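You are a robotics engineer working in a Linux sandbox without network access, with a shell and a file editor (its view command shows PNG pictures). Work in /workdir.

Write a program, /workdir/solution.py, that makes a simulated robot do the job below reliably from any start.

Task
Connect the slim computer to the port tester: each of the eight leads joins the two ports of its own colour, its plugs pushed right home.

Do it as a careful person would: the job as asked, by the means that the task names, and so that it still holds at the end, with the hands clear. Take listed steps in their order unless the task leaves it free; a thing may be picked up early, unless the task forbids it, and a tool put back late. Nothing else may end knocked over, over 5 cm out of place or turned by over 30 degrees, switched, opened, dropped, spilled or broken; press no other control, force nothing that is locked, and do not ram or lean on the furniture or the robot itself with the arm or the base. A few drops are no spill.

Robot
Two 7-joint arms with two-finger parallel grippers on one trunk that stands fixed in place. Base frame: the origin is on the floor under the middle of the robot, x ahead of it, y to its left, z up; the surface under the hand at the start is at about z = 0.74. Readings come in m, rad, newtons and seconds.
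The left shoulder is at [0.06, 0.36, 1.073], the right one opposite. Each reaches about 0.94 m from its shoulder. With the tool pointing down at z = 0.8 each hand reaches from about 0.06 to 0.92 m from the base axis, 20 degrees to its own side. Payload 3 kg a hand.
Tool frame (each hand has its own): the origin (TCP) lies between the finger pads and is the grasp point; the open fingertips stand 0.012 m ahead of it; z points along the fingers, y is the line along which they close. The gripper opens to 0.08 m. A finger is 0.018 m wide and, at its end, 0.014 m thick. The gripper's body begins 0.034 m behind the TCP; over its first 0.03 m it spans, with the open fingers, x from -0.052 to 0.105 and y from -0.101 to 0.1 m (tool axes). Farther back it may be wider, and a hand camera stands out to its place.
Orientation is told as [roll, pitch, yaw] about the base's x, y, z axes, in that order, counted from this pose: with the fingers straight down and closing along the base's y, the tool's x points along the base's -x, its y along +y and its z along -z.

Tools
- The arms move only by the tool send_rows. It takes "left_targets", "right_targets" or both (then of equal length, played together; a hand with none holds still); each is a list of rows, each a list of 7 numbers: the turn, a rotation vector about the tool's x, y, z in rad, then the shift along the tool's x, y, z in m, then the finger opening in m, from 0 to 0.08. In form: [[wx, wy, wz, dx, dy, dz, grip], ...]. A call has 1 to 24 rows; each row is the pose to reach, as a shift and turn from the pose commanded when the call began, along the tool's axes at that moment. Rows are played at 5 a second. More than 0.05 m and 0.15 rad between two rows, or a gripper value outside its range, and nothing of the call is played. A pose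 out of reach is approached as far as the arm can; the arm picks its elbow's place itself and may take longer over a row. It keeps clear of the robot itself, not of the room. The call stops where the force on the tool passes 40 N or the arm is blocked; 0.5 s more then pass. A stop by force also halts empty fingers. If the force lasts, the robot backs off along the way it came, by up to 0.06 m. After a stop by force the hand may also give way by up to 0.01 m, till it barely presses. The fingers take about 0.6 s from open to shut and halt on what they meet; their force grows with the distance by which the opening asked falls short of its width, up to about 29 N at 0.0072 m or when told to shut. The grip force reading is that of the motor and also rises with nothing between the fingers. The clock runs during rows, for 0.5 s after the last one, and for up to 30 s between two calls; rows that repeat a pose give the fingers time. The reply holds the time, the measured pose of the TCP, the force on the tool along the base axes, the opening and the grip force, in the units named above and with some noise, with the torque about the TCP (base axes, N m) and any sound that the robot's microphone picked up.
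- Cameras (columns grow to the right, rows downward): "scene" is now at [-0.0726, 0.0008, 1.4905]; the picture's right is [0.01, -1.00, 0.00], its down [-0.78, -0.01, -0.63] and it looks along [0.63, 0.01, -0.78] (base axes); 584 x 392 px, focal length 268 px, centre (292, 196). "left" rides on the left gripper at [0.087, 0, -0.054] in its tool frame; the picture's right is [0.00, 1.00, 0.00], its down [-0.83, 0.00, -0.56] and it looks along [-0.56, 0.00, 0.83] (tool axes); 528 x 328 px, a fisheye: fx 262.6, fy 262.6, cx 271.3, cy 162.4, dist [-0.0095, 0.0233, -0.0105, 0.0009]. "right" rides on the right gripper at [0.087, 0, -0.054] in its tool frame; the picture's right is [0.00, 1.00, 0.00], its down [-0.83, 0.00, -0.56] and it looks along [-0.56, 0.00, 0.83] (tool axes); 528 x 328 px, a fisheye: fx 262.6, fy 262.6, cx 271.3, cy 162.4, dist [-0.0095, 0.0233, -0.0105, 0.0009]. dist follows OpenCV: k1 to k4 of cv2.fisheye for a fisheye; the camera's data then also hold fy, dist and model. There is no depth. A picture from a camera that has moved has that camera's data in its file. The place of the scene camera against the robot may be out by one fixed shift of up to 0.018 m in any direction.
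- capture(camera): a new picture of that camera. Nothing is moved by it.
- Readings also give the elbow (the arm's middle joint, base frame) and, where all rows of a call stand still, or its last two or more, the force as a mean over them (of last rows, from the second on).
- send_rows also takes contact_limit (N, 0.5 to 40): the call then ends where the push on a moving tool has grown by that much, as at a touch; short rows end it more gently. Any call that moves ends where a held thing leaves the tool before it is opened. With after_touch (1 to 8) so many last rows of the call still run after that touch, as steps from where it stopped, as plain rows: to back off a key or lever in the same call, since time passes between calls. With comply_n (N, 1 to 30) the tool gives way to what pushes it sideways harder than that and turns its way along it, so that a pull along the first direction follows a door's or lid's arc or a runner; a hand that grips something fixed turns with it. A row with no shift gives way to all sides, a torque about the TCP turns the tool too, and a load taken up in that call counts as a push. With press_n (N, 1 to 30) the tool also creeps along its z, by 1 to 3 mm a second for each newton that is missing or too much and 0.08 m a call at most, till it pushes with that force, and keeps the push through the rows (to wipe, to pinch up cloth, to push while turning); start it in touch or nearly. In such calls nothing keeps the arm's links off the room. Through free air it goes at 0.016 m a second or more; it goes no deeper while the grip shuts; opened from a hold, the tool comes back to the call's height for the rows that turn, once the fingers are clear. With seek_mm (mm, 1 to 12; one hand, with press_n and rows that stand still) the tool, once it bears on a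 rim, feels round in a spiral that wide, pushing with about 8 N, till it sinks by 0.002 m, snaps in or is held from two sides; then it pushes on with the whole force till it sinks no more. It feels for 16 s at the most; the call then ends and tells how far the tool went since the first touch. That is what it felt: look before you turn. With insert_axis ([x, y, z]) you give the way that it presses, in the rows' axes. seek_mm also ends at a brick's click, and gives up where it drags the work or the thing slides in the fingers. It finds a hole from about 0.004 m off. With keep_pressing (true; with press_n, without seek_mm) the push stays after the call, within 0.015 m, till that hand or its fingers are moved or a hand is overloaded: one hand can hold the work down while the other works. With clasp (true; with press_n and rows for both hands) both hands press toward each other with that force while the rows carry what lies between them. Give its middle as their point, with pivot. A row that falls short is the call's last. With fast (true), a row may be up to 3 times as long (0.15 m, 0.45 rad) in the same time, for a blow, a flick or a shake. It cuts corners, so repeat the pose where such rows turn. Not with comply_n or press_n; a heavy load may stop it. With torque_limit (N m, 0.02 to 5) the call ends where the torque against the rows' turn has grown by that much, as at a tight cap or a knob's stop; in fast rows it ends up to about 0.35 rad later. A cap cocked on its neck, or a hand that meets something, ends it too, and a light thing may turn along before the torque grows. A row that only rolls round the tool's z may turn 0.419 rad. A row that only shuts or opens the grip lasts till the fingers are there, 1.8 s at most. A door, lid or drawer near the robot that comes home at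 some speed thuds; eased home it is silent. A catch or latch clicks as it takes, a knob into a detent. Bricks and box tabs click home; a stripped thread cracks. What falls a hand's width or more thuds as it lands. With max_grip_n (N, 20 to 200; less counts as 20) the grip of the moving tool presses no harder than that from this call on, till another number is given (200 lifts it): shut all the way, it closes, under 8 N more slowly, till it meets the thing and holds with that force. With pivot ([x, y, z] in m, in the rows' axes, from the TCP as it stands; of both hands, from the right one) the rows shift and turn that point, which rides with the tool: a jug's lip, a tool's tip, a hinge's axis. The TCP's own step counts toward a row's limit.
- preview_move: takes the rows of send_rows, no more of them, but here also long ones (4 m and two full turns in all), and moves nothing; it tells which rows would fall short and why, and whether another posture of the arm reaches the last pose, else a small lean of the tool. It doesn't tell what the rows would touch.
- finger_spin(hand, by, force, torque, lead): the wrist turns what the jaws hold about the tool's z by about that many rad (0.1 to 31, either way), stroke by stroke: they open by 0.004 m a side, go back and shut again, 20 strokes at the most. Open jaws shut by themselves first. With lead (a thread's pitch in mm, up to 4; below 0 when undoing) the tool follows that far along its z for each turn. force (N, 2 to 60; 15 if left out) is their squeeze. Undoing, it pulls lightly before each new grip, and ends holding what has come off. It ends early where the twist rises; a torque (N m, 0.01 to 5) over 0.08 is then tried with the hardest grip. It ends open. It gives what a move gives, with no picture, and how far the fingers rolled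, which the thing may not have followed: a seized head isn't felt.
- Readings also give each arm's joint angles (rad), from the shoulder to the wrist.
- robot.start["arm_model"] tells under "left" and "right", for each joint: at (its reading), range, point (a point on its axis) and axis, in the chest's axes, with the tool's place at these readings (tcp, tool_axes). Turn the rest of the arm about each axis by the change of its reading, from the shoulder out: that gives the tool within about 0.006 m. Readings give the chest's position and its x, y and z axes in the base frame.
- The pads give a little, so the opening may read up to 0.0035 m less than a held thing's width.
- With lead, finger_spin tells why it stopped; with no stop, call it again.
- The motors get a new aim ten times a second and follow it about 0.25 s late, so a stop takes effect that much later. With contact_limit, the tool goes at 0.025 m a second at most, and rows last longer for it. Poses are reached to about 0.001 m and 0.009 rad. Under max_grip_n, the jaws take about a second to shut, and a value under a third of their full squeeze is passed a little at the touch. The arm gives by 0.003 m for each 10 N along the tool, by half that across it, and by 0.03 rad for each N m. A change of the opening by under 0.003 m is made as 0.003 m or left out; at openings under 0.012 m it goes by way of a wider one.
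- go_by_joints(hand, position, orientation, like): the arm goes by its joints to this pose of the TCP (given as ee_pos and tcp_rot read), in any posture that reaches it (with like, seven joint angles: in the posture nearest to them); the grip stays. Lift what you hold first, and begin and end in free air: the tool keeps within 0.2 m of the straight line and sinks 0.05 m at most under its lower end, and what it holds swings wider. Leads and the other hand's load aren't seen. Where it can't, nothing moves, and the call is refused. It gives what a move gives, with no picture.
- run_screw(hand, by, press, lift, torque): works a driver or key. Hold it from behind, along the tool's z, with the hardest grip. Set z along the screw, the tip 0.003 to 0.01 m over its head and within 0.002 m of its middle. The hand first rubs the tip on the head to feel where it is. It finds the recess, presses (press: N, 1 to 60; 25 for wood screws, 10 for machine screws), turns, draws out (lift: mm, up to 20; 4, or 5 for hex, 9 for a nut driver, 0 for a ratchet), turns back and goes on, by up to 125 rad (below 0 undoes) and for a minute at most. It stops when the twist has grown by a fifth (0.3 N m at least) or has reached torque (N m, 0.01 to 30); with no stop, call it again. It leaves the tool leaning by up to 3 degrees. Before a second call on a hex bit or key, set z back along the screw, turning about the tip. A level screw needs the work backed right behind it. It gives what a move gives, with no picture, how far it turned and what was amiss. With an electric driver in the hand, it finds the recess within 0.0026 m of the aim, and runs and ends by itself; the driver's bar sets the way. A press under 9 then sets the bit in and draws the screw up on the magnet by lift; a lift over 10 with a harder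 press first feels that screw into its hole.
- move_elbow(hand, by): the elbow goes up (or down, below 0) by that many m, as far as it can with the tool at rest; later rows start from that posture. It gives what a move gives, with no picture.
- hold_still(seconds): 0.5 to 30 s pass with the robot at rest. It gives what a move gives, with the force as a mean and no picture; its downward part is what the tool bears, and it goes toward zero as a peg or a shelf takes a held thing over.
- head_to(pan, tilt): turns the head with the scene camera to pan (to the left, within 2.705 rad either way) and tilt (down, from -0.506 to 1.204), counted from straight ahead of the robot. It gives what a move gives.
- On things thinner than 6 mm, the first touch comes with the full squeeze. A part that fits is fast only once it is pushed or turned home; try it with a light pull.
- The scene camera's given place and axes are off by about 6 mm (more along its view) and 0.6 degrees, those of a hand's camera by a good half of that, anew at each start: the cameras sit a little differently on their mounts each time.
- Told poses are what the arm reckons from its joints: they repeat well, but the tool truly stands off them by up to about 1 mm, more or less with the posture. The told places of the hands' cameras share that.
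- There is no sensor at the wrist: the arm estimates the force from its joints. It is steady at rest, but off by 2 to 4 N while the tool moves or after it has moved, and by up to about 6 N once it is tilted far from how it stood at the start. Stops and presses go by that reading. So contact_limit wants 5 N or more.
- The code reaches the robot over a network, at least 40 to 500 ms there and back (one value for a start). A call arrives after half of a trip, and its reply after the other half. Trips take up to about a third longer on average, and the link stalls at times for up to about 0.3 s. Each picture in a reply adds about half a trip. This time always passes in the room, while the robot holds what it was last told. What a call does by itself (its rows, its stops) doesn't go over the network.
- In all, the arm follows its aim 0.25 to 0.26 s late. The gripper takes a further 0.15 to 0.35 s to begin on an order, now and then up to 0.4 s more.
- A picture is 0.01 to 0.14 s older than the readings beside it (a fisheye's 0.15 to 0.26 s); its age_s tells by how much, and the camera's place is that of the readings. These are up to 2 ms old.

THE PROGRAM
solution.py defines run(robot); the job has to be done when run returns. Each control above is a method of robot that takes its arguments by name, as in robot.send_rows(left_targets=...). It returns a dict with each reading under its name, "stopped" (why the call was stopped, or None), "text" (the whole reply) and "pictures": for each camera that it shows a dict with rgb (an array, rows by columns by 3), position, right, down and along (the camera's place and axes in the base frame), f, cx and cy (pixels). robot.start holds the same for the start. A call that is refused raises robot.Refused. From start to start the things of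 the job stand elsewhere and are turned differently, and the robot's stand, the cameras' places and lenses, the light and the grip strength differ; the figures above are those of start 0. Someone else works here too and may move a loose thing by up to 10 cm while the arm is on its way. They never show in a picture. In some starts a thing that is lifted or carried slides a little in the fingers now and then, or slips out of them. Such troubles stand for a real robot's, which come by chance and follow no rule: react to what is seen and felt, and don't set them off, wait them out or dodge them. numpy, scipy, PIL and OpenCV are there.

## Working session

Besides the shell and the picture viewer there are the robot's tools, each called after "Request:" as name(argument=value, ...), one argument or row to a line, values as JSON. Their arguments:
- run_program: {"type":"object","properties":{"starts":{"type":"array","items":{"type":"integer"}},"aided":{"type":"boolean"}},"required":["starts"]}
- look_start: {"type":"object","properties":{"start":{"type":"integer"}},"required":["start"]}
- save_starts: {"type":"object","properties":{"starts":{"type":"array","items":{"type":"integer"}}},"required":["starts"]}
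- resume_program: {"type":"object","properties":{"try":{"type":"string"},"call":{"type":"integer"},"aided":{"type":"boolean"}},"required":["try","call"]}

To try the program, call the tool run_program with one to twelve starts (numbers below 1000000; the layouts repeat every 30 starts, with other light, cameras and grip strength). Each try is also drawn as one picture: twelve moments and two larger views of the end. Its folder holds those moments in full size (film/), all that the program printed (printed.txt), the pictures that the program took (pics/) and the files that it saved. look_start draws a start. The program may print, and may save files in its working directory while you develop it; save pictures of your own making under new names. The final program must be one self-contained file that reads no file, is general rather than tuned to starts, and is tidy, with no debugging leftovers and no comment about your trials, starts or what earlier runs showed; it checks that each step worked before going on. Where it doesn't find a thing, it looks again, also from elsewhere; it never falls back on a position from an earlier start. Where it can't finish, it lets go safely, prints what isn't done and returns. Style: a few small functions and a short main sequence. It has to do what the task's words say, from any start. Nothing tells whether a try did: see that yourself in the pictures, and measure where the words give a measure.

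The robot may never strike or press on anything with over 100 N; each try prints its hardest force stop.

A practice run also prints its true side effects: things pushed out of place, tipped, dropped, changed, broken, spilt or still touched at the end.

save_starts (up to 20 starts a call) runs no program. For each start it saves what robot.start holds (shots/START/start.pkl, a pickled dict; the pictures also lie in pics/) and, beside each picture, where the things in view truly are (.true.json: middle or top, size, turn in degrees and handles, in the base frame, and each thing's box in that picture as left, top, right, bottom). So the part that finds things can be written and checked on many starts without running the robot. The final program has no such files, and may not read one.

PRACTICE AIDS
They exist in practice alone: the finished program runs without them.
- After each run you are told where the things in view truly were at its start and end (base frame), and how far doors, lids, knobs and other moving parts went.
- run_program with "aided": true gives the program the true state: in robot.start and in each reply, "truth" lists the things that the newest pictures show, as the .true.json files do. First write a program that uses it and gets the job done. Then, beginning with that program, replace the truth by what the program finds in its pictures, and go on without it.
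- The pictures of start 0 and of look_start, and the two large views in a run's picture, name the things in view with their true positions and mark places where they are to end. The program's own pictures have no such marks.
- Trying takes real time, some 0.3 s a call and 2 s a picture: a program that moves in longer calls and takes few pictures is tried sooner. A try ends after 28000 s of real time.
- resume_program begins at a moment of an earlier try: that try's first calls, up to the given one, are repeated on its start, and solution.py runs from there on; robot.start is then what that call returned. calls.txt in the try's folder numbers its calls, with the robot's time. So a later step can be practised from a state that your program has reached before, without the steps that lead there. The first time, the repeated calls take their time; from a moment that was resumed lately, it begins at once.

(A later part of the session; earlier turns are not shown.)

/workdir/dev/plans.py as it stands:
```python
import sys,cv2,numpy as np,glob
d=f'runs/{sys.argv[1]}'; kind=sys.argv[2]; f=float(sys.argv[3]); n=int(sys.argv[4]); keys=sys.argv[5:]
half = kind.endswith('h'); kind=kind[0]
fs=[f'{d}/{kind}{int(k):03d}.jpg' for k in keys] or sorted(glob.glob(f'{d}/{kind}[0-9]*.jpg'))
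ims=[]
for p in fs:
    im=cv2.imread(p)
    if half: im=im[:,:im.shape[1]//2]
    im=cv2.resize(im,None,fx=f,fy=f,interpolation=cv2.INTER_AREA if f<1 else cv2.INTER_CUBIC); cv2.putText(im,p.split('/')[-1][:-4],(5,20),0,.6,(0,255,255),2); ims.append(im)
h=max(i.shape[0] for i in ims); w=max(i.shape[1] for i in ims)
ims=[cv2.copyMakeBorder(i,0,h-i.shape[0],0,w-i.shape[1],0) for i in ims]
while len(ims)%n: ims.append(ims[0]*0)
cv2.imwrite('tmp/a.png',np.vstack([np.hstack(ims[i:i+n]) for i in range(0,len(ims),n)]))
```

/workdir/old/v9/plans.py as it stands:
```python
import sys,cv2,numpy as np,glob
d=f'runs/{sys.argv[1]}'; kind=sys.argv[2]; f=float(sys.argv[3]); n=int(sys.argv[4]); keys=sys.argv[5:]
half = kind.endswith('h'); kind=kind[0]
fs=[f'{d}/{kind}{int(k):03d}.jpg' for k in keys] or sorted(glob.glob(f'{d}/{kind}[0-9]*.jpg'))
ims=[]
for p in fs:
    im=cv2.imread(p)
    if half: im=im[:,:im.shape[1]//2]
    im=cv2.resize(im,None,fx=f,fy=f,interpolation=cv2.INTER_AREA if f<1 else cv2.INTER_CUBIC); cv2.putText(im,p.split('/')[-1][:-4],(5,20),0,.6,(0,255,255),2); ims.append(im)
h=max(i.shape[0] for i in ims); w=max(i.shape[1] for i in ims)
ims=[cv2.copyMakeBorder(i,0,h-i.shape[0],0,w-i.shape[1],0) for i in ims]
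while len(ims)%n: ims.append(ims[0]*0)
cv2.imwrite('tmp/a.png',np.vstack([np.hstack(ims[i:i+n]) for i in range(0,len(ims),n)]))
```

```bash
cd /workdir/dev; cat p5_look.py p6_ways.py
```

```text
# ---------------------------------------------------------------- looking at the table

def table_plan(hand, views, frame, xs, ys, step):
    """A plan of the table and the plugs on it, leaving out the boxes and what is plugged into them."""
    for view in views:
        for owner in (hand, hand.other):
            view.hide(owner.box, [-0.002, BOX_DEPTH], np.linspace(-0.5, 0.5, 5) * BOX_WIDTH, [0.003 - PORT_HEIGHT, TOP])
            for colour in owner.home:
                view.hide(owner.port(colour), [-0.04, 0], np.array([-0.5, 0.5]) * (KINDS[colour].width + 0.003), [-0.007, 0.007])
    plan = Plan(views, hand.edge, frame, xs, ys, step)
    plugs = sorted(find_plugs(plan, COLOURS), key=lambda plug: -plug.score)
    plugs = [plug for plug in plugs if abs(local(hand.middle(), plug.frame[:3, 3])[1]) < ROOM + 0.02]
    for plug in plugs:
        if plug.score > CLEAR:
            plan.mark(plug)
    dump_plan(plan, plugs)  # dbg
    return plan, plugs


def look_at_port(hand, colour):
    """Look down along the box's face at a port, for the gap between it and its plug."""
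    hand.grip = OPEN
    hand.go(hand.above(0.12), level(hand.port(colour)) @ pose(0, -hand.out * 0.045, 0.08, yaw=-hand.out * np.pi / 2), rest=2)
    view = hand.look()
    box = fit_box(view, hand.box, [3e-3, 1e-3, 1e-3, 1e-3, 1e-3, 0.02])[0]
    gap = port_gap(view, box @ pose(*SLOTS[hand.order.index(colour)]), colour)
    note("   seat", hand.side, colour, gap and round(gap * 1000, 1))  # dbg
    return gap


def look_down(hands, back, aside):
    spots = {hand: hand.middle() @ pose(-back, hand.out * aside, 0.17, pitch=0.35) for hand in hands}
    for hand in hands:
        hand.grip = OPEN
    move({hand: [hand.above(0.15), spot] for hand, spot in spots.items()}, rest=2)
    return [hand.look() for hand in hands]


def find_edge(hands):
    """Find the table's front edge, where its grey gives way to the dark floor."""
    lines = [hands[0].middle() @ pose(yaw=yaw) @ pose(back) for yaw in np.linspace(-0.2, 0.2, 41) for back in np.arange(-0.4, -0.24, 0.002)]
    contrast = 0
    for hand, view in zip(hands, look_down(hands, 0.19, 0.25)):
        marks = grid([-0.008, -0.002, 0.002, 0.008], hand.out * np.linspace(0.05, 0.4, 20), [0])
        light = view.colour_at(np.array([place(line, marks) for line in lines])).mean(-1).reshape(-1, 4, 20)
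        contrast += np.median(light[:, 2:].sum(1) - light[:, :2].sum(1), 1)
    for hand in hands:
        hand.edge = lines[contrast.argmax()]
    note("table edge", hands[0].numbers(hands[0].edge), contrast.max())  # dbg


def survey(hands):
    """Look over the whole table with both hands, and again from elsewhere if a plug is missing."""
    views = look_down(hands, 0.19, 0.25) + look_down(hands, 0.03, 0.25)
    for hand, view in zip(hands, views[2:]):
        if not follow_box(hand, view):
            park(hand.other)
            if not any(hand.go(look, rest=2) and follow_box(hand, hand.look()) for look in box_looks(hand)):
                raise Stuck(f"The box on the {hand.side} is lost from sight.")
            park(hand)
    loose = Counter(colour for hand in hands for colour in COLOURS if colour not in hand.home)
    area = hands[0].middle(), (-0.36, 0.12), (-ROOM - 0.05, ROOM + 0.05), 0.001
    plan, plugs = table_plan(hands[0], views, *area)
    if loose - Counter(plug.colour for plug in plugs if plug.score > CLEAR):
        plan, plugs = table_plan(hands[0], views + look_down(hands, 0.02, 0.34) + look_down(hands, 0.12, 0.19), *area)
    return plan, plugs


def overlap(hand, plan, plugs):
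    """How far the right and the left end of the hand's box stand over the leads; a hidden stretch is taken as straight."""
    depths = [(-1, -1)]
    for colour in {plug.colour for plug in plugs}:
        points = np.vstack([cable_of(plan, plug)[0] for plug in plugs if plug.colour == colour])
        x, y, _ = local(level(hand.box), points).T
        depths.append(np.interp([-BOX_WIDTH / 2, BOX_WIDTH / 2], np.sort(y), x[np.argsort(y)]))
    return np.max(depths, 0)


def examine(hand, plug):
    """Look at a plug from close by, from two sides: its exact pose and a plan of what lies round it."""
    spot, views = pose(*plug.frame[:2, 3], TABLE + 0.1, yaw=heading(plug.frame)), []
    stand = spot @ (pose(-0.045, yaw=np.pi) if np.cos(heading(spot) - hand.bearing(spot)) < -0.7 else pose(0.03))
    for side in (-1, 1):
        hand.go(hand.off_shoulder(stand @ pose(0, side * 0.06, pitch=0.3)), rest=2)
        note("   joints", hand.joints)  # dbg
        views.append(hand.look())
    plan, plugs = table_plan(hand, views, spot, (-0.13, 0.06), (-0.08, 0.08), 0.0007)
    for seen in plugs:
        if seen.colour == plug.colour and apart(seen.frame, spot) < 0.045:
            return settled(fit_plug(views, seen), plan), plan
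    return None, plan


def settled(plug, plan):
    """The plug, laid level on the table unless it is seen to rest on something."""
    kind, half = KINDS[plug.colour], standing_height(plug) / 2
    ends = place(plug.frame, [(0, 0, 0), (-kind.body, 0, 0)])[:, 2] - TABLE - half
    beneath = place(level(plug.frame), grid(np.arange(-0.055, kind.tip, 0.002), np.linspace(-1, 1, 12) * (kind.width / 2 + 0.003), [0]))
    note("fit", plug.colour, round(plug.score, 2), plug.frame[:3, 3], angles(plug.frame), round(crowding(plan, plug.colour, beneath), 1), np.round(ends * 1000, 1))  # dbg
    if ends.max() > (0.002 if crowding(plan, plug.colour, beneath) > 0.3 else 0.005):
        return plug
    return plug._replace(frame=pose(*plug.frame[:2, 3], TABLE + half, roll=on_edge(plug) * np.pi / 2, yaw=heading(plug.frame)))


def crowding(plan, colour, points):
    """0 where no other lead lies at these points, 1 for a cable and 3 for a plug."""
    plugs, cables = (np.sort(plan.foreign(layer, colour, points))[-6:].mean() for layer in (plan.thick, plan.like))
    return float(2 * ramp(plugs, 0.25, 0.6) + ramp(cables, 0.25, 0.6))
# ---------------------------------------------------------------- ways to get at a plug

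Way = namedtuple("Way", "deed cost frame width end direct", defaults=(None, None, False))


def grasp_at(plan, plug, back, pitch, skew):
    """The grasp so far behind a plug's shoulder; it costs more where the fingers come down on other leads."""
    kind, yaw = KINDS[plug.colour], heading(plug.frame) + skew
    width = kind.width if back < kind.body + FINGER_WIDE / 2 else RELIEF_WIDTH
    width = (width + FINGER_WIDE * abs(np.sin(skew))) / np.cos(skew)
    x, y, z = place(plug.frame, (FINGER_TIP * min(pitch, 0) - back, 0, 0))
    beside = width / 2 + np.linspace(0.002, FINGER_THICK + 0.005, 12)
    crowd = crowding(plan, plug.colour, place(pose(x, y, z, yaw=yaw), grid(np.linspace(-0.011, 0.011, 12), np.r_[-beside, beside], [0])))
    tips = max(z - standing_height(plug) / 2 + 0.0015, min(TABLE + CABLE, z - 0.0017) if crowd > 0.3 else 0)
    z = tips + FINGER_TIP * np.cos(pitch) + FINGER_WIDE / 2 * abs(np.sin(pitch))
    return Way("move", crowd + 0.6 * abs(pitch) + abs(skew), pose(x, y, z, pitch=pitch, yaw=yaw), width)


def reaches_port(hand, colour, grasp):
    """Whether the hand can push a plug home with a grasp that is given in the plug's frame."""
    return hand.reaches(hand.port(colour) @ pose(0.012) @ grasp)


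def upright_grasp(hand, colour, back):
    """The most upright grasp (in the plug's frame) so far behind its shoulder with which the hand reaches the port."""
    options = [pose(-back, 0, -0.005, pitch=pitch) @ pose(z=FINGER_TIP) for pitch in (0, -0.11, -0.22, -0.33)]
    return next((grasp for grasp in options if reaches_port(hand, colour, pose(0.003) @ grasp)), options[-1])


def overhung(hand, frame):
    """Whether the cables of plugs that are home may hang over a place."""
    offsets = [local(owner.port(colour), frame[:3, 3]) * (1, owner.out, 1) for owner in (hand, hand.other) for colour in owner.home]
    return any(ahead > -0.1 and -0.12 < outward < 0.04 for ahead, outward, _ in offsets)


def has_wide_neighbour(hand, colour):
    """Whether a plug that is home leaves no room for a finger beside this one's body."""
    beside = [KINDS[other].width for other in hand.home if abs(hand.order.index(other) - hand.order.index(colour)) == 1]
    return PORT_PITCH - (KINDS[colour].width + max(beside, default=0)) / 2 < FINGER_THICK + 0.0008


def grasps(hand, plan, plug):
    """The grasps that the hand has room for: to insert the plug with, or only to move it."""
    body, by_relief = KINDS[plug.colour].body, has_wide_neighbour(hand, plug.colour)
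    backs = [body - 0.005, body - 0.009, body - 0.001, body - 0.012, body + 0.002, 0.006, 0.001, body + FINGER_WIDE / 2 + 0.002]
    for rank, back in enumerate(backs):
        needed = angles(upright_grasp(hand, plug.colour, back))[1]
        leans = [(pitch, 0) for pitch in (needed, 0, 0.17, 0.34, 0.5) if pitch < 0.17 + 40 * back]
        leans += [(0, skew) for skew in (0.4, -0.4, 0.8, -0.8) if 0.01 < back < body]
        way = next((way for way in (grasp_at(plan, plug, back, *lean) for lean in leans) if hand.fits(way.frame)), None)
        if way:
            way = way._replace(cost=way.cost * (1 + 2 * overhung(hand, way.frame)))
            pitch, on_relief = angles(way.frame)[1] - angles(plug.frame)[1], way.width == RELIEF_WIDTH
            yield way._replace(cost=way.cost + 0.03 * rank + 1.2 + on_relief)
            most = 0.12 if on_relief else -1 if by_relief else min((back - 0.013) / 0.024, 0.4)
            direct = -0.4 < pitch < most and not on_edge(plug) and reaches_port(hand, plug.colour, np.linalg.inv(plug.frame) @ way.frame)
            if (direct or pitch < 0.1 and back > 0.022 and not on_relief) and way.width <= KINDS[plug.colour].width and not beside_box(hand, plug):
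                extra = 0.5 * (on_relief and not by_relief) if direct else 0.9 - 30 * min(back - 0.022, 0.005)
                yield way._replace(deed="insert", cost=way.cost + 0.03 * rank + extra, direct=direct)


def nearest_box(hand, plug):
    return level(min(hand.box, hand.other.box, key=lambda box: apart(box, plug.frame)))


def beside_box(hand, plug):
    """Whether a plug lies so far back that its lead passes under a box."""
    return local(nearest_box(hand, plug), place(plug.frame, (-0.04, 0, 0)))[0] > -0.005


def hooks(plan, plug, box):
    """Where fingertips can get behind a plug or its cable (box frame), each with its deed, its cost and the plug's lag."""
    x, y, _ = local(box, place(plug.frame, grid([-0.036, 0], np.array([-0.5, 0.5]) * KINDS[plug.colour].width, [0]))).T
    yield "rake", 0.8, x.max() + 0.004, y.mean(), 0.022
    yield "rake", 1.0, x.max() + 0.001, y.mean(), 0.022
    points, along = cable_of(plan, plug)
    x, y, _ = local(box, points).T
    for length in np.arange(0.02, min(along.max() - 0.03, 0.2), 0.02):
        stretch = np.argsort(abs(along - length))[:20]
        yield "comb", 2 + 6 * length, x[stretch].max() + 0.004, y[stretch].mean(), 0.02 + 0.5 * length


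def rakes(hand, plan, plug):
    """The strokes of the fingertips that draw a plug away from a box, if it lies too near one to be grasped."""
    box = nearest_box(hand, plug)
    held = pose(*place(plug.frame, (-0.03, 0, 0))[:2], TABLE + 0.0135, yaw=heading(plug.frame))
    need = next((length for length in np.arange(0, 0.16, 0.005) if hand.fits(pose(*-length * box[:3, 0]) @ held, 0.004)), 0)
    for deed, cost, behind, side, lag in hooks(plan, plug, box) if need and not beside_box(hand, plug) else []:
        def fingertips(ahead, pitch):
            height = 0.005 if deed == "rake" and not pitch else 0.0017
            return box @ pose(ahead, side, TABLE + height - box[2, 3], pitch=pitch) @ pose(FINGER_WIDE / 2, 0, FINGER_TIP)

        start = next(filter(hand.fits, (fingertips(behind, pitch) for pitch in (0, -0.2, -0.4))), None)
        lane = grid(np.arange(-need - lag - 0.02, 0.021, 0.002) + behind, side + np.linspace(-0.02, 0.035, 14) * hand.out, [0])
        if start is not None:
            cost += crowding(plan, plug.colour, place(box, lane)) + 6 * overhung(hand, start)
            yield Way(deed, cost, start, end=fingertips(behind - need - lag, 0))


def tugs(hand, plan, plug):
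    """The grasps of a plug's cable by which the plug can be lifted out into the open."""
    points, along = cable_of(plan, plug)
    for length in np.arange(0.02, min(along.max() - 0.03, 0.25), 0.01):
        ahead, behind = (points[np.argsort(abs(along - length - side))[:5]].mean(0) for side in (-0.008, 0.008))
        frame = pose(*(ahead + behind)[:2] / 2, TABLE + FINGER_TIP + 0.001, yaw=np.arctan2(*(ahead - behind)[1::-1]))
        footprint = place(frame, grid(np.linspace(-0.011, 0.011, 12), np.linspace(-0.026, 0.026, 27), [0]))
        between_pads = place(frame, grid(np.linspace(-0.014, 0.014, 15), np.linspace(-0.011, 0.011, 12), [0]))
        if hand.fits(frame, 0.003) and np.linalg.norm(points - frame[:3, 3], axis=1).min() < 0.008:
            crowd = crowding(plan, plug.colour, footprint) + 3 * crowding(plan, plug.colour, between_pads)
            yield Way("tug", 2.5 + 8 * length + crowd, frame, CABLE, end=pose(-0.04 - length))


def cheapest(hand, plug, ways, barred):
    """The best of the ways to deal with a plug; a deed grows dearer each time it is tried, most of all in the same place."""
    def weighed(way):
        repeats = sum(apart(way.frame, frame) < 0.005 for frame in hand.tried)
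        return way._replace(cost=way.cost + 0.8 * hand.tries[plug.colour, way.deed] + repeats)

    return min((weighed(way) for way in ways if not (barred and way.deed == "insert")), key=lambda way: way.cost, default=None)


def free_spot(hand, plan, colour):
    """A place on the table where a plug has room round it, can be grasped and keeps its lead nearly straight."""
    spots = place(hand.middle(), grid(np.arange(-0.29, -0.035, 0.005), hand.out * np.arange(0.1, 0.4, 0.01), [0]))
    spots = spots[local(hand.edge, spots)[:, 0] > 0.04]
    facing = pose(yaw=heading(hand.middle()) + hand.out * np.pi / 2)
    worth = -0.05 * np.linalg.norm(spots - hand.aim[:3, 3], axis=1)
    for layer, enough, length in ((plan.like, 0.03, 0.04), (plan.thick, 0.04, 0.04), (plan.thick, 0.015, 0.14)):
        taken = (np.delete(layer, COLOURS.index(colour), -1).max(-1) > 0.4) | (plan.seen == 0)
        room = cv2.distanceTransform(np.uint8(~taken), cv2.DIST_L2, 3) * plan.step
        worth += plan.read(room, spots[:, None] + place(facing, grid(-np.arange(0, length + 0.01, 0.02), [0], [0]))).min(1).clip(0, enough)
    span = np.linalg.norm(place(facing, (-0.04, 0, 0)) + spots - hand.other.lead_end(colour)[:3, 3], axis=1)
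    least, most = (0.35, LEAD - 0.1) if hand.other.held or colour in hand.other.home else (LEAD - 0.06, LEAD - 0.01)
    worth -= 0.5 * (span - most).clip(0) + 0.3 * (least - span).clip(0)
    spots = [pose(*spot) @ facing for spot in spots[np.argsort(-worth)[:600]]]
    return next((spot for spot in spots if hand.fits(spot @ pose(-0.035, 0, 0.013), 0.012)), spots[0])
```

```bash
cd /workdir/dev; cat p7_handle.py p8_main.py; cat e7.py dbg.py mk.sh res.sh j.sh
```

```text
# ---------------------------------------------------------------- handling a plug

Held = namedtuple("Held", "colour frame width square ready")


def ease_to(hand, frame, limit=9):
    """Go gently to a pose; tell whether nothing was in the way."""
    hand.go(frame, step=0.003, rest=1, contact_limit=limit)
    note("down", np.round(between(frame, hand.tool) * 1000, 1), hand.force, hand.joints)  # dbg
    return np.linalg.norm(between(frame, hand.tool)[:3]) < 0.0025


def seize(hand, plug, way):
    """Take a plug from above or, if the fingers land on a neighbour, by sliding along it from ahead; tell whether it is held."""
    hand.grip = way.width + 0.006
    hand.go(hand.above(0.09), raised(way.frame, 0.075))
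    for ahead in (0, 0.05, 0.075):
        spot = pose(*ahead * level(plug.frame)[:3, 0]) @ way.frame
        if not (hand.fits(spot) and hand.reach(raised(spot, 0.016))):
            break
        if ease_to(hand, spot):
            if ahead: hand.look(); note("SLIDE", ahead)  # dbg
            return (not ahead or ease_to(hand, way.frame, 12)) and shut_on(hand, plug, way)
        hand.look()  # dbg
        hand.go(raised(spot, 0.016))
    return False


def shut_on(hand, plug, way):
    """Shut the fingers and note how the plug sits in them."""
    kind, frame = KINDS[plug.colour], plug.frame
    if way.width == RELIEF_WIDTH:
        grip_relief(hand)
        finger_fronts = place(hand.tool, grid([FINGER_WIDE / 2], [0], [0, -FINGER_TIP]))
        frame = frame @ pose(kind.body + 0.0005 + local(frame, finger_fronts)[:, 0].max())
    else:
        hand.set_grip(0)
    frame = np.linalg.inv(hand.tool) @ frame
    (x, _, z), (roll, pitch, _) = frame[:3, 3], angles(frame)
    square = -0.0018 < hand.width - way.width < 0.0008
    hand.held = Held(plug.colour, pose(x, 0, z, roll * (way.width == RELIEF_WIDTH and abs(roll) < 0.3), pitch), hand.width, square, square and way.direct)
    note("took", hand.side, plug.colour, hand.width, np.array([x, z, roll, pitch]), hand.force)  # dbg
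    if not square or SCENES: hand.look()  # dbg
    return holds(hand)


def grip_relief(hand):
    """Shut the fingers on a strain relief, right up against the plug's body, where it is thickest."""
    last = 0
    for _ in range(3):
        hand.set_grip(RELIEF_WIDTH + 0.003)
        hand.go(hand.aim @ pose(0.003), step=0.002, rest=1)
        hand.set_grip(0)
        note("   relief", hand.width)  # dbg
        if hand.width > RELIEF_WIDTH - 0.0005 or hand.width < last + 0.00015:
            break
        last = hand.width


def holds(hand):
    return hand.held is not None and hand.width > 0.0045


def holds_ready(hand):
    """Whether the plug was taken fit to be inserted, and still sits so."""
    return holds(hand) and hand.held.ready and abs(hand.width - hand.held.width) < 0.0015


def carrying(hand, frame):
    """The hand's pose that puts the held plug at a frame."""
    return frame @ np.linalg.inv(hand.held.frame)


def let_go(hand):
    """Open the fingers and leave the table; if a lead is caught on them, work it loose."""
    hand.held = None
    for opening in (np.clip(hand.width + 0.006, 0.012, OPEN), 0.04, 0.012, OPEN):
        hand.set_grip(opening)
        if haul({hand: [hand.above(0.2), parking_spot(hand)]}):
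            break
    park(hand)


def put_down(hand, spot):
    """Carry the held plug low over the table, first away from the boxes, and lay it down as near a spot as its lead allows."""
    kind = KINDS[hand.held.colour]
    at = carrying(hand, pose(*spot[:2, 3], TABLE + (kind.height if hand.held.square else kind.width) / 2 + 0.0005, yaw=heading(spot)))
    at = raised(at, max(TABLE + 0.0015 - place(at, grid([-FINGER_WIDE / 2, FINGER_WIDE / 2], [0], [-FINGER_TIP]))[:, 2].min(), 0))
    over = raised(at, 0.055)
    clear = pose(min(over[0, 3], hand.aim[0, 3]), hand.aim[1, 3], over[2, 3], pitch=angles(hand.aim)[1], yaw=heading(hand.aim))
    haul({hand: [clear, over, raised(at, 0.015)]})
    hand.go(raised(hand.aim, at[2, 3] - hand.aim[2, 3]), step=0.004, contact_limit=8)
    hand.lies[hand.held.colour] = level(hand.tool @ hand.held.frame)
    note("put", hand.numbers(at), np.round(between(at, hand.tool) * 1000, 1), hand.width)  # dbg


def rake(hand, way):
    hand.grip = 0.006
    hand.go(hand.above(0.11), raised(way.frame, 0.1))
    if hand.reach(raised(way.frame, 0.02)):
        hand.go(way.frame, step=0.004, rest=1, contact_limit=12)
        note("rake down", np.round(between(way.frame, hand.tool) * 1000, 1), hand.force, round(apart(way.frame, way.end), 3))  # dbg
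        hand.look()  # dbg
        hand.go(raised(way.end, max(hand.tool[2, 3] - way.end[2, 3] - 0.002, 0)), step=0.008, contact_limit=20)
        hand.look()  # dbg
    hand.go(raised(hand.aim, 0.015), step=0.005)


def tethered(hand, frame, length):
    """The pose, drawn in so that this much cable reaches it if the lead's other end is home."""
    offset = (frame - hand.other.lead_end(hand.lead))[:3, 3]
    return pose(*offset * min(length / np.linalg.norm(offset) - 1, 0)) @ frame if hand.lead in hand.other.home else frame


def tug(hand, way, spot):
    """Lift a plug by its cable and lower it onto a spot."""
    hand.grip = 0.018
    if hand.go(hand.above(0.11), raised(way.frame, 0.09), raised(way.frame, 0.03), step=0.03):
        hand.go(way.frame, step=0.003, rest=1, contact_limit=9)
        hand.set_grip(0)
        note("tug", hand.width, np.round(between(way.frame, hand.tool) * 1000, 1), hand.numbers(way.frame), hand.numbers(spot), way.end[0, 3])  # dbg
        hand.look()  # dbg
        lifted, down, height = raised(hand.aim, 0.04), raised(spot @ way.end, 0.03), min(-way.end[0, 3], 0.2)
        halfway = pose(*(lifted + down)[:2, 3] / 2, TABLE + 0.03 + height, yaw=heading(lifted))
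        route = [tethered(hand, frame, LEAD + way.end[0, 3] - 0.04) for frame in (halfway, raised(down @ pose(0.03), height), down)]
        if hand.width > 0.0015:
            haul({hand: [lifted, *route]}, step=0.003)
        hand.look()  # dbg


def ease_back(hand, plan, plugs):
    """If the hand's box stands on a lead, push it back just far enough; tell whether it did."""
    lifted = place(hand.box, SLOTS[[0, -1]])[:, 2].max() - TABLE - PORT_HEIGHT
    right, left = overlap(hand, plan, plugs)
    moved = between(hand.first_box @ pose(BOX_DEPTH / 2), hand.box @ pose(BOX_DEPTH / 2))
    length = min(max(right, left, 0) + 0.01, 0.03, 0.046 - np.linalg.norm(moved[:2]))
    note("overlap", hand.side, np.round(np.array([right, left, lifted, length]) * 1000, 1))  # dbg
    if hand.home or hand.tries["box"] >= 5 or length < 0.003 or lifted < 0.0022:
        return False
    touch = level(hand.box) @ pose(0, np.clip(left - right, -0.08, 0.08) * (abs(moved[5]) < 0.2), 0.016)
    before, after = (touch @ pose(ahead, pitch=-0.5) @ pose(-FINGER_WIDE / 2, 0, FINGER_TIP) for ahead in (-0.01, length + 0.006))
    park(hand.other)
    hand.grip = 0
    hand.go(hand.above(0.15), raised(before, 0.07), before, step=0.025)
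    hand.tries["box"] += 1 if hand.go(after, step=0.003, rest=1, contact_limit=33) else 2
    note("shoved", np.round((hand.tool - after)[:3, 3] * 1000, 1), hand.force)  # dbg
    hand.go(before, step=0.015)
    return True


def regrip(hand):
    """The other hand takes the held plug by its nose, which squares it, turns it flat if it is on edge and gives it back."""
    helper, colour = hand.other, hand.held.colour
    kind, meeting = KINDS[colour], hand.middle() @ pose(-0.17, hand.out * 0.12, 0.13, pitch=-0.75, yaw=-hand.out * np.pi / 2)
    overlap = min(-np.linalg.inv(hand.held.frame)[0, 3] - FINGER_WIDE / 2 - 0.006, 0.014)
    nose = pose(FINGER_TIP - overlap, pitch=np.pi / 2) @ pose(yaw=hand.out * np.pi / 2)
    helper.grip, hand.held = 0.032, hand.held._replace(ready=False)
    if hand.joints[5] < 0.9:  # a wrist this straight would flip over on the way
        hand.read(hand.robot.move_elbow(hand=hand.side, by=-0.13))
    if not (hand.go(hand.above(0.12), carrying(hand, meeting), step=0.02, rest=2, contact_limit=hand.pull() + 6) and holds(hand)):
        return False
    meeting = hand.tool @ hand.held.frame
    if helper.go(meeting @ pose(0.07) @ nose, step=0.03) and helper.reach(meeting @ nose):
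        helper.set_grip(0)
        note("regrip", helper.width, hand.width, np.round(between(meeting @ nose, helper.tool) * 1000, 1), helper.force, helper.joints, hand.joints)  # dbg
        helper.look()  # dbg
        if helper.width > kind.height - 0.003:
            hand.set_grip(0.032)
            hand.held = None
            helper.go(helper.aim, rest=2)
            turn = hand.out * np.pi / 2 * (not kind.round and helper.width > (kind.width + kind.height) / 2 - 0.0007)
            helper.go(*(helper.aim @ pose(yaw=yaw) for yaw in np.linspace(0, turn, 14)), rest=2)
            plug = Plug(colour, helper.tool @ np.linalg.inv(nose @ pose(yaw=turn)), 1)
            by_relief = has_wide_neighbour(hand, colour)
            back = kind.body + FINGER_WIDE / 2 + 0.002 if by_relief else max(kind.body - 0.005, overlap + FINGER_WIDE / 2 + 0.006)
            way = Way("insert", 0, plug.frame @ upright_grasp(hand, colour, back), RELIEF_WIDTH if by_relief else kind.width, direct=True)
            hand.reach(way.frame)
            note("regrip2", helper.width, turn, helper.joints)  # dbg
            hand.look()  # dbg
            shut_on(hand, plug, way)
        helper.set_grip(0.032)
    helper.go(helper.aim @ pose(z=0.07), step=0.015)
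    park(helper)
    return holds_ready(hand) and gather([hand])


def gather(hands):
    """Carry the held plugs together to where they wait in front of their boxes."""
    waits = {hand: carrying(hand, hand.middle() @ pose(-0.13, hand.out * 0.22, 0.09, yaw=hand.out * 0.6)) for hand in hands}
    return haul({hand: [pose(*0.2 * (wait - hand.aim)[:2, 3]) @ hand.above(0.09), wait] for hand, wait in waits.items()})


def check_grip(hand, view):
    """Allow for what the held plug has moved in the fingers; tell whether it is fit to be inserted."""
    held = hand.held
    higher, roll, ragged = front_edge(view, Plug(held.colour, hand.tool @ held.frame, 1))
    note("   edge", round(higher * 1000, 1), round(roll, 3), round(ragged * 1000, 2))  # dbg
    flat, doubt = not KINDS[held.colour].round, 0.01 if hand.width < 0.007 else 0.025
    if abs(higher) > 0.0035 or flat and (ragged > 0.00025 or abs(roll) > 0.18):
        return False
    higher, roll = higher - np.clip(higher, -0.0007, 0.0007), roll - np.clip(roll, -doubt, doubt)
    hand.held = held._replace(frame=held.frame @ pose(z=higher, roll=flat * roll))
    return True


def push(hand, home, latched=False):
    """Push the held plug straight in, step by step, and wiggle it if it jams; tell how far it is past home."""
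    hand.heard.discard("snap")
    axis, idle, rim = hand.box[:3, 0], hand.force, 0.002 - KINDS[hand.held.colour].tip
    ahead = depth = (hand.aim - home)[:3, 3] @ axis
    jams = 0
    for _ in range(20):
        force, gain = (idle - hand.force) @ axis, (hand.tool - home)[:3, 3] @ axis - depth
        depth, jams = depth + gain, jams + 1 if force > 16.5 and gain < 0.0005 else 0
        note("   push", np.round(ahead * 1000, 1), np.round((hand.tool - home)[:3, 3] @ hand.box[:3, :3] * 1000, 1), np.round(hand.force @ hand.box[:3, :3], 1), hand.width, jams)  # dbg
        if depth > 0.0035 or jams == 3 or force > (12 if latched or "snap" in hand.heard else 11 if depth < rim else 30):
            break
        if jams:
            hand.go(*(pose(*hand.box[:3, 1:3] @ (np.cos(t), 1.5 * np.sin(t)) * 0.0012) @ hand.aim for t in np.arange(9) * np.pi / 4), hand.aim)
        step = np.clip((20 - force) / 2800, 0, 0.002)
        ahead += step
        if not hand.go(raised(pose(*ahead * axis) @ home, SAG * max(force + 1400 * step, 0)), rest=1):
            break
    hand.go(hand.tool, rest=1)
    return depth


def feel_way_in(hand):
    """Try the port's middle and then round it; tell whether the plug snapped home."""
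    colour = hand.held.colour
    for offset in ((0, 0), (0, 0.0015), (0, -0.0015), (0.0015, 0), (-0.0015, 0)):
        port = hand.port(colour) @ pose(0, *offset)
        if not hand.reach(carrying(hand, port @ pose(-KINDS[colour].tip - 0.002))) or not holds_ready(hand):
            break
        depth = push(hand, carrying(hand, port))
        note("pushed", hand.side, colour, offset, round(depth * 1000, 1), hand.heard)  # dbg
        if "snap" in hand.heard or depth > 0:
            return "snap" in hand.heard
        hand.look()  # dbg
    return False


def release(hand):
    """Open the fingers no wider than the neighbouring plugs allow, and slip them off upward."""
    hand.set_grip(max(hand.width + 0.0031, 0.016 if hand.width < 0.007 else 0.012) if hand.held else hand.grip)
    hand.held = None
    hand.go(raised(hand.aim, 0.024), step=0.004)
    note("   off", hand.force)  # dbg


def plug_in(hand):
    """Put the held plug into its port, let go of it and park; if it will not snap home, go back to wait."""
    colour = hand.held.colour
    tip = KINDS[colour].tip
    hover = raised(carrying(hand, hand.port(colour) @ pose(-0.025)), 0.065)
    if haul({hand: [hover]}) and hand.go(hover, rest=1) and holds_ready(hand):
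        view = hand.look()
        if follow_box(hand, view) and check_grip(hand, view):
            if haul({hand: [carrying(hand, hand.port(colour) @ pose(-tip - 0.008))]}) and feel_way_in(hand):
                hand.home.add(colour)
                release(hand)
                park(hand)
                return True
            hand.go(pose(*-(tip + 0.012) * hand.box[:3, 0]) @ hand.aim, step=0.005)
    gather([hand])
    return False


def press_home(hand, colour, gap):
    """Take a plug that has crept out of its port by its strain relief and push it back; tell whether it was there."""
    plug = Plug(colour, hand.port(colour) @ pose(-gap), 1)
    way = Way("insert", 0, raised(plug.frame @ upright_grasp(hand, colour, 0.04), -0.001), RELIEF_WIDTH)
    hand.grip = 0.016
    hand.go(hand.above(0.12), raised(way.frame, 0.07), raised(way.frame, 0.02), step=0.02)
    note("PRESS", hand.side, colour, gap)  # dbg
    if hand.go(way.frame, step=0.003, rest=1, contact_limit=9) and shut_on(hand, plug, way):
        push(hand, carrying(hand, hand.port(colour)), latched=gap < 0.004)
    there = hand.width > 0.002
    release(hand)
    return there
# ---------------------------------------------------------------- the job

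End = namedtuple("End", "hand plug way")


def loose_plugs(hands, plan, plugs, colour):
    """Each hand's loose plug of a lead. One that isn't seen is taken to be where its cable goes out of sight."""
    free = [hand for hand in hands if colour not in hand.home]
    likely = sorted((plug for plug in plugs if free and plug.colour == colour),
                    key=lambda plug: -plug.score - 0.7 * min(cable_of(plan, plug)[1].max(), 0.45))
    seen = sorted(likely[:len(free)], key=lambda plug: -plug.frame[1, 3])
    if len(seen) < len(free) and seen and local(hands[0].middle(), seen[0].frame[:3, 3])[1] < 0:
        free.reverse()
    found = dict(zip(free, seen))
    for hand in free:
        if hand not in found:
            points, along = trace(plan, colour, hand.other.lead_end(colour))
            found[hand] = Plug(colour, pose(*points[along.argmax()], yaw=heading(hand.box) + hand.out * np.pi / 2) @ pose(0.04), 0)
        hand.lies[colour] = found[hand].frame
    return found


def loose_ends(hands, plan, plugs):
    """The loose plugs that a hand can get at, each with the best way."""
    for colour in COLOURS:
        found = loose_plugs(hands, plan, plugs, colour)
        cramped = len(found) == 2 and apart(*(plug.frame for plug in found.values())) < 0.42
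        for hand, plug in found.items():
            ways = [*grasps(hand, plan, plug), *rakes(hand, plan, plug)] if plug.score else []
            way = cheapest(hand, plug, [*ways, *tugs(hand, plan, plug)], cramped)
            note("  end", colour, hand.side, round(plug.score, 2), np.round([*local(hand.middle(), plug.frame[:3, 3])[:2], heading(plug.frame)], 3), *((way.deed, round(way.cost, 2)) if way else ["NO WAY"]))  # dbg
            if way:
                yield End(hand, plug, way)


def job_cost(job, ends):
    """First a lead that is half in, then whatever frees a plug from the boxes, then the easy and near leads."""
    hand, plug, way = job[0]
    ahead, aside, _ = local(hand.middle(), [end.plug.frame[:3, 3] for end in job]).T
    cost = max(end.way.cost + 4 * max(1.1 - end.plug.score, 0) for end in job) - 4 * abs(aside).mean() - 3 * ahead.max()
    cost -= 8 * (plug.colour in hand.other.home) + 4 * beside_box(hand, plug) + 1.2 * (ahead.max() > -0.145)
    if way.deed != "insert":
        return cost - 6 * (ahead.max() > -0.125)
    return cost + 0.7 * any(end.plug.colour != plug.colour and local(hand.middle(), end.plug.frame[:3, 3])[0] > -0.145
                            and end.hand.out * local(end.hand.port(plug.colour), end.plug.frame[:3, 3])[1] < 0.07 for end in ends)


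def next_job(hands, plan, plugs):
    """The ends to take next: all the loose ends of one lead, or one end that has to be freed first."""
    ends = list(loose_ends(hands, plan, plugs))
    jobs = [[end] for end in ends if end.way.deed != "insert"]
    for colour in COLOURS:
        ready = [end for end in ends if end.plug.colour == colour and end.way.deed == "insert"]
        if ready and len(ready) == sum(colour not in hand.home for hand in hands):
            jobs.append(sorted(ready, key=lambda end: -end.way.cost))
    return min(jobs, key=lambda job: job_cost(job, ends), default=None)


def take_up(end, plan):
    """Look closely at a plug and lift it, or draw it into the open; tell whether it is held to be inserted."""
    hand, plug, way = end
    note("JOB", hand.side, plug.colour, way.deed, round(way.cost, 2))  # dbg
    if way.deed not in ("tug", "comb"):
        plug, near = examine(hand, plug)
        doubts = hand.tries[end.plug.colour, "look"]
        unsure = plug is None or plug.score < 0.65 - 0.04 * doubts
        hand.tries[end.plug.colour, "look"] += unsure
        if plug is None or unsure and not doubts:
            way = None
        else:
            way = cheapest(hand, plug, [*grasps(hand, near, plug), *rakes(hand, plan, plug)], way.deed != "insert" or unsure)
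        note("WAY", way and (way.deed, round(way.cost, 2), way.width, np.round(between(level(plug.frame), way.frame)[[0, 2, 4]], 4)))  # dbg
    hand.lead = end.plug.colour
    hand.tries.update((hand.lead, deed) for deed in ({end.way.deed, way.deed} if way else ["insert", "move", "rake"]))
    hand.tried.append((way or end.way).frame)
    if way and way.deed in ("rake", "comb"):
        rake(hand, way)
    elif way and way.deed == "tug":
        tug(hand, way, free_spot(hand, plan, plug.colour))
    elif way and seize(hand, plug, way):
        return haul({hand: [raised(hand.aim, 0.03)]}) and holds(hand) and way.deed == "insert"
    return False


def lay_aside(hand, plan):
    if holds(hand):
        put_down(hand, free_spot(hand, plan, hand.held.colour))
    let_go(hand)


def do_job(job, plan):
    """Take the ends and plug them in; one that will not go in is gripped anew with the help of the other hand."""
    hands = [end.hand for end in job]
    park(hands[0].other)
    taken = all(take_up(end, plan) for end in job) and gather(hands)
    if taken:
        hands = [hand for hand in hands if not (holds_ready(hand) and plug_in(hand))]
    for hand in hands:
        helped = taken and not hand.other.held
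        if not (helped and any(holds(hand) and regrip(hand) and plug_in(hand) for _ in range(2))):
            lay_aside(hand, plan)


def inspect(hand):
    """Look at each plug that was put in and push back those that have crept out; tell whether all were right home."""
    park(hand.other)
    gaps = {colour: look_at_port(hand, colour) for colour in hand.order if colour in hand.home}
    faults = [colour for colour, gap in gaps.items() if gap is None or gap > 0.0015 and hand.tries[colour, "press"] < 2]
    for colour in faults:
        hand.tries[colour, "press"] += 1
        if gaps[colour] is None or not press_home(hand, colour, gaps[colour]):
            hand.home.remove(colour)
    hand.heard.clear()
    return not faults


def advance(hands):
    """Look, and do one step of the job; tell whether there may be more to do."""
    plan, plugs = survey(hands)
    if any(ease_back(hand, plan, plugs) for hand in hands):
        return True
    job = next_job(hands, plan, plugs)
    if job is None or any("pop" in hand.heard for hand in hands):
        intact = all([inspect(hand) for hand in hands])
        return job is not None or not intact
    do_job(job, plan)
    checkpoint(hands)  # dbg
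    return True


def find_box(hand):
    if not any(study_box(hand, look) for look in box_looks(hand)):
        raise Stuck(f"No box with eight coloured ports is seen on the {hand.side}.")
    park(hand)


def run(robot):
    hands = left, right = Hand(robot, "left"), Hand(robot, "right")
    left.other, right.other = right, left
    try:
        park(*hands)
        for hand in hands:
            if not resumed(hands):  # dbg
                find_box(hand)
        find_edge(hands)
        for _ in range(LIMIT):
            if not advance(hands):
                break
    except (Stuck, robot.Refused) as trouble:
        print("Stopped:", trouble)
        for hand in hands:
            hand.set_grip(max(hand.width, 0.03))
    park(*hands)
    for hand in hands:
        missing = [colour for colour in COLOURS if colour not in hand.home]
        if missing:
            print(f"Not plugged in on the {hand.side}:", ", ".join(missing))


LIMIT, SCENES, RESUME = 60, False, None


# ---- development wrapper
import pickle as _pk, time as _tm, traceback as _tb
np.set_printoptions(precision=4, suppress=True, linewidth=170)
_LOG = open("log.txt", "w")
_PICS = {}
_STATE = {"calls": 0, "t": 0.0, "last": {}}
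_print = print
def note(*a):
    _print(f"[{_STATE['calls']} t={_STATE['t']:.0f} p{len(_PICS)}]", *a, file=_LOG, flush=True)
class _Spy:
    def __init__(s, r): s._r = r; s.start = r.start; s.Refused = r.Refused; _STATE["last"] = r.start
    def __getattr__(s, name):
        f = getattr(s._r, name)
        def call(**kw):
            rep = f(**kw); _STATE["calls"] += 1
            if name == "capture":
                c = kw["camera"]; p = dict(rep["pictures"][c]); l = _STATE["last"]
                if c != "scene": p.update(tcp=l[c + "_ee_pos"], rot=l[c + "_tcp_rot"], w=l[c + "_width"])
                p["truth"] = rep.get("truth"); p["side"] = c
                _PICS[f"{len(_PICS)}"] = p
            elif "time" in rep and "left_ee_pos" in rep:
                _STATE["t"] = rep["time"]; _STATE["last"] = rep
                odd = [l for l in rep["text"].split("\n") if l and not l.startswith(("left_", "right_", "time", "chest", "head", "truth", "left j", "right j", "stops so"))]
                if odd: note("   reply:", " | ".join(odd)[:400])
            return rep
        return call
_run = run
def run(robot):
    try: _run(_Spy(robot))
    except Exception: _print(_tb.format_exc()[-1500:])
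    finally: _pk.dump(_PICS, open("pics.pkl", "wb"))
print = note
def dump_plan(plan, plugs):
    im = np.uint8(np.clip(plan.rgb / plan.sum, 0, 255)).copy()
    tints = np.array([k.tint for k in KINDS.values()]); tints[0] = (0, 1.4, 1.4)
    im2 = np.uint8(np.clip(plan.like @ tints * 170, 0, 255))
    im = np.ascontiguousarray(im[::-1, ::-1]); im2 = np.ascontiguousarray(im2[::-1, ::-1])
    for p in plugs:
        kd = KINDS[p.colour]
        uv = np.array(im.shape[1::-1]) - 1 - plan.cells(place(p.frame, [(0, kd.width / 2, 0), (-kd.body, kd.width / 2, 0), (-kd.body, -kd.width / 2, 0), (0, -kd.width / 2, 0), (kd.tip, 0, 0)]))
        cv2.polylines(im2, [np.int32(uv * 8)], True, (255, 255, 255), 1, cv2.LINE_AA, 3)
        cv2.putText(im2, f"{p.colour[:3]}{p.score:.2f}", tuple(np.int32(uv[0] + (-20, -12))), 0, .4, (255, 255, 255), 1)
    tag = "s" if plan.step > 0.0009 else "e"
    cv2.imwrite(f"{tag}{len(_PICS):03d}.jpg", np.hstack([im, im2])[..., ::-1], [1, 92])
def snap_scene(hand):
    if SCENES: hand.robot.capture(camera="scene")
def checkpoint(hands):
    note("CHECKPOINT", _STATE["calls"], [(h.mount.round(6).tolist(), h.numbers(h.box).round(6).tolist(), h.order, sorted(h.home)) for h in hands])
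def resumed(hands):
    if not RESUME: return False
    for h, (m, b, o, home) in zip(hands, RESUME):
        h.mount, h.box, h.order, h.home = np.array(m), pose(*b), o, set(home); h.first_box = h.box
    return True
#!/bin/bash
cd /workdir
out=""
for f in dev/p[0-9]_*.py; do [ -n "$out" ] && out+=$'\n\n\n'; out+="$(cat $f)"; done
echo "$out" > tmp/lib.py
cp tmp/lib.py solution.py
[ -n "$1" ] && cat dev/$1.py >> solution.py
cat dev/dbg.py >> solution.py
python3 -m py_compile solution.py
#!/bin/bash
# res.sh RUN CALL LIMIT : build for resuming at a checkpoint
cd /workdir
R=$(grep "CHECKPOINT $2 " runs/$1/log.txt | sed "s/.*CHECKPOINT $2 //")
[ -z "$R" ] && { echo no such checkpoint; exit 1; }
printf "\n\nLIMIT, SCENES, RESUME = $3, False, %s\n" "$R" > dev/e9.py
dev/mk.sh e9
#!/bin/bash
cd /workdir; python3 dev/jobs.py "$@" | grep -v -E "^ +[0-9]+ (table|overlap)" | sed -E 's/stopped in row /stop/g; s/ \((left|right) hand\)//g; s/: the force on the tool changed by as m[a-z ]*/ soft/g; s/: the force on the tool passed its l[a-z ]*/ HARD/g; s/hand out of reach[^>]*/far/g; s/: the held thing left the t[^>]*/ LOST/g; s/^( +[0-9]+ (left|right) [0-9.]+ [a-z]+) \[[^]]*\]/\1/' | cut -c1-${W:-250}
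```

```bash
cd /workdir; ls runs | tail -15; W=200 dev/j.sh 044_start46 2>/dev/null | head -70; cat dev/jobs.py | head -60
```

```text
042_start16
042_start17
042_start18
042_start19
043_start17
044_start181
044_start183
044_start184
044_start188
044_start189
044_start42
044_start44
044_start45
044_start46
044_start47
== 044_start46
   20 left 5.0 blaredbluwhiyelgrepinora [0.7935 0.1658 0.7856 0.0077 0.024 0.0597] 0.16 [1. 1. 1. 0.7 1. 1. 1. 1.]
   39 right 4.4 blublayelredpinwhioragre [0.8067 -0.1325 0.7802 -0.0022 0.0026 0.0313] 0.26 [1. 1. 0.9 0.9 1. 0.4 1. 0.9]
   58 shoved [-4.4 4.2 -3.] [-14.2 7.4 0.9]
 BOXl166[23.9, 8.2, 0.5, -106.7]
 <stop9 soft>
   74 shoved [-27.9 -0.7 -6.7] [-1.2 0.3 2.9]
 <stop8 soft>
   84 shoved [-27.5 -0.2 -2.] [-3.3 0.1 0.1]
 noway:Lgre
92 p42 Lblu move 1.33: fit0.89 move(1.29 b16) w14.9 <stop4 soft> put
 noway:Lgre
115 p48 Rgre comb 3.12: len0.09
134 p54 Lgre move 1.6: fit0.81 NOWAY
 noway:Lgre
148 p60 Lyel insert 0.0: fit0.88 roll1.6 insert(0.87 b28) w13.9
158 p62 Ryel insert 0.0: fit0.85 insert(0.0 b21) w13.9 e-1.3/-0.002 OK0.1 regrip 0.012 regrip2 0.012 w14.2 e1.5/0.0 OK0.5
234 p72 Lgre move 3.46: fit0.82 NOWAY
 noway:Lgre
248 p78 Lpin rake 1.8: fit0.8 rake len0.037
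 noway:Lgre
271 p86 Lpin insert 1.06: fit0.86 insert(1.06 b25) w8.6
281 p88 Rpin insert 0.0: fit0.82 insert(0.0 b21) w8.4 e1.3/-0.011 x5.8 e-0.6/-0.005 OK-0.2 regrip 0.0089 regrip2 0.0089 w8.6 BOXl166[6.5, -1.6, -0.3, 47.1] e2.2/-0.104 ~ OK0.1
377 p99 Lgre move 5.26: fit0.82 NOWAY
 noway:Lgre
391 p105 Rred insert 0.21: fit0.89 insert(0.36 b39) r5.3 r5.3 w5.3
405 p107 Lred insert 0.0: fit0.9 insert(0.0 b23) w19.0 e-1.0/0.002 ~ OK0.3 e-0.9/-0.005 ~ OK0.8
458 p115 Lgre move 6.06: fit0.82 NOWAY
472 p121 Lgre move 8.86: fit0.82 NOWAY
486 p127 Lgre move 10.66: fit0.83 NOWAY
 noway:Lgre
500 p133 Lbla insert 0.21: fit0.87 insert(0.21 b41) r5.5 r5.8 w5.8
514 p135 Rbla insert 0.0: fit0.88 insert(0.0 b25) w10.3 e0.6/0.008 OK0.8 e0.1/-0.014 OK-0.2
 noway:Lgre
567 p143 Lwhi insert 0.21: fit0.83 insert(0.21 b39) r5.0 r5.0 w5.0
581 p145 Rwhi insert 0.0: fit0.81 insert(0.0 b23) w15.1 e-0.0/0.047 ~ OK0.2 e0.9/-0.007 OK-1.1
633 p153 Lgre move 12.46: fit0.82 NOWAY
647 p159 Rora insert 2.3: fit0.84 insert(2.34 b37) dn1.1 r0.0 w0.0
674 p166 Rblu rake 3.8: fit0.87 rake len0.042
697 p174 Rora insert 2.51: fit0.79 insert(2.51 b37) r5.8 w5.8
709 p176 Lora insert 0.13: fit0.84 insert(0.13 b26 p-0.11) w8.4 e0.2/-0.164 ~ OK-1.1 e0.2/-0.05 ~ OK0.5
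767 p184 Lblu insert 0.21: fit0.89 insert(0.21 b39) r5.0 r5.3 r5.3 w5.3
785 p186 Rblu insert 0.07: fit0.88 insert(0.07 b24 p-0.11) w14.9 e-0.3/0.009 ~ OK0.5 e1.3/0.001 ~ OK-1.2
839 p194 Lgre move 13.2: fit0.83 NOWAY
854 p200 Lgre move 15.0: fit0.82 NOWAY
869 p206 Lgre move 16.86: fit0.81 NOWAY
883 p212 Lgre move 17.6: fit0.82 NOWAY
898 p218 Lgre move 19.4: fit0.83 NOWAY
912 p224 Lgre move 22.26: fit0.82 NOWAY
927 p230 Lgre move 17.03: fit0.8 NOWAY
 noway:Lgre [seat right pink 1.0]
   972 Not plugged in on the left: green
   972 Not plugged in on the right: green
import sys,re
# one line per job
for run in sys.argv[1:]:
    print('==',run); cur=''
    for l in open(f'/workdir/runs/{run}/log.txt'):
        m=re.match(r'\[(\d+) t=\d+ p(\d+)\] (.*)',l)
        if not m: continue
        c,p,t=m.groups(); t=re.sub(r'np.float64\(([^)]*)\)',r'\1',re.sub(r' +',' ',t)).strip().replace('[ ','[').replace(' ]',']')
        if t.startswith('JOB'):
            if cur: print(cur)
            w=t.split(); cur=f'{c} p{p} {w[1][0].upper()}{w[2][:3]} {w[3]} {w[4]}:'
        elif t.startswith('fit'):
            w=t.split(); cur+=f' fit{w[2]}'; ro=float(re.findall(r'-?[\d.]+',t.split('[')[2])[0]); cur+=f' roll{ro:.1f}' if abs(ro)>.15 else ''
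            e=[float(x) for x in re.findall(r'-?[\d.]+',t[t.rindex('['):])]
            if max(e)>2.2: cur+=f' up{e}'
        elif t.startswith('WAY'):
            m=re.match(r"WAY \('(\w+)', (?:np.float64\()?([-\d.]+)\)?, ([\d.]+), array\(\[(.*)\]",t)
            if m:
                v=[float(x) for x in m[4].split(',')]; cur+=f' {m[1]}({m[2]} b{-v[0]*1000:.0f}'+(f' p{v[2]:.2f}' if abs(v[2])>.01 else '')+')'
            elif 'rake' in t: cur+=' rake'
            else: cur+=' NOWAY'
        elif t.startswith('down') or t.startswith('rake down'):
            z=float(re.findall(r'-?[\d.]+',t)[2]); cur+=f' dn{z}' if abs(z)>1 else ''
            if t.startswith('rake'): cur+=' len'+t.split()[-1]
        elif t.startswith('took'): cur+=f' w{float(t.split()[3])*1000:.1f}'
        elif t.startswith('pushed'):
            w=t.replace(', ',',').split(); cur+=f' {"OK" if "snap" in t else "x"}{w[4]}'
        elif t.startswith('push '):
            if t.endswith(' 1') and not cur.endswith('~'): cur+=' ~'
        elif t.startswith('put'): cur+=' put'
        elif t.startswith('relief'): cur+=f' r{float(t.split()[1])*1000:.1f}'
        elif t.startswith('edge'): cur+=' e'+'/'.join(t.split()[1:3])+('!' if float(t.split()[3])>.25 else '')
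        elif t.startswith(('regrip','tug')): cur+=' '+' '.join(t.split()[:2])
        elif t.startswith('reply'):
            if 'heard: snap' not in t or '|' in t: cur+=' <'+re.sub(r'the commanded pose.*','',t[7:]).replace('heard: ','')[:70]+'>'
        elif t.startswith('box'):
            v=[float(x) for x in re.findall(r'-?[\d.]+',t[t.index('['):t.index(']')])]
            if max(map(abs,v[:3]))>1.5 or abs(v[5])>15 or int(t.split()[2])<90: cur+=f' BOX{t.split()[1][0]}{t.split()[2]}{[v[0],v[1],v[2],v[5]]}'
        elif t.startswith('end') :
            if 'NO WAY' in t: cur+=' noway:'+t.split()[2][0].upper()+t.split()[1][:3]
        elif t.startswith('TAUT'): cur+=' TAUT'
        elif t.startswith('body'): cur+=f' [{t}]' if .05<float(t.split()[2])<.6 else ''
        elif t.startswith('seat'): cur+=f' [{t}]' if t.split()[3]=='None' or float(t.split()[3])>.9 else ''
        elif t.startswith(('CHECK','joints')) or t.startswith('shows') and float(t.split()[3])>.8: pass
        elif t.startswith('overlap') and int(c)>50 and float(re.findall(r'-?[\d.]+',t)[2])<1.5: pass
        elif t.startswith('off'):
            v=[abs(float(x)) for x in re.findall(r'-?[\d.]+',t)]; cur+=' '+t if max(v)>4 else ''
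        else:
            if cur: print(cur); cur=''
            print('  ',c,t[:150])
    if cur: print(cur)
```

```bash
cd /workdir; python3 dev/plans.py 044_start46 sh 0.9 2 033 037 047 199; grep -E "overlap|shoved" runs/044_start46/log.txt | head -12
```

```text
[55 t=76 p26] overlap left [-38.4  52.    4.2  30. ]
[58 t=89 p26] shoved [-4.4  4.2 -3. ] [-14.2   7.4   0.9]
[71 t=103 p34] overlap left [-46.8  14.5   3.8  22.6]
[74 t=115 p34] shoved [-27.9  -0.7  -6.7] [-1.2  0.3  2.9]
[81 t=121 p38] overlap left [-43.9  13.    3.   22.4]
[84 t=132 p38] shoved [-27.5  -0.2  -2. ] [-3.3  0.1  0.1]
[91 t=138 p42] overlap left [-44.1  13.2   3.7  22.3]
[91 t=138 p42] overlap right [-50.3 -44.2  -0.9  10. ]
[114 t=198 p48] overlap left [-44.1  10.8   3.6  20.8]
[114 t=198 p48] overlap right [-47.9 -42.2  -0.9  10. ]
[133 t=250 p54] overlap left [-61.9  11.    2.5  21. ]
[133 t=250 p54] overlap right [-120.2  -74.3   -1.1   10. ][ WARN:0@0.009] global loadsave.cpp:275 findDecoder imread_('runs/044_start46/s033.jpg'): can't open/read file: check file path/integrity
Traceback (most recent call last):
  File "/workdir/dev/plans.py", line 8, in <module>
    if half: im=im[:,:im.shape[1]//2]
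                      ^^^^^^^^
AttributeError: 'NoneType' object has no attribute 'shape'
```

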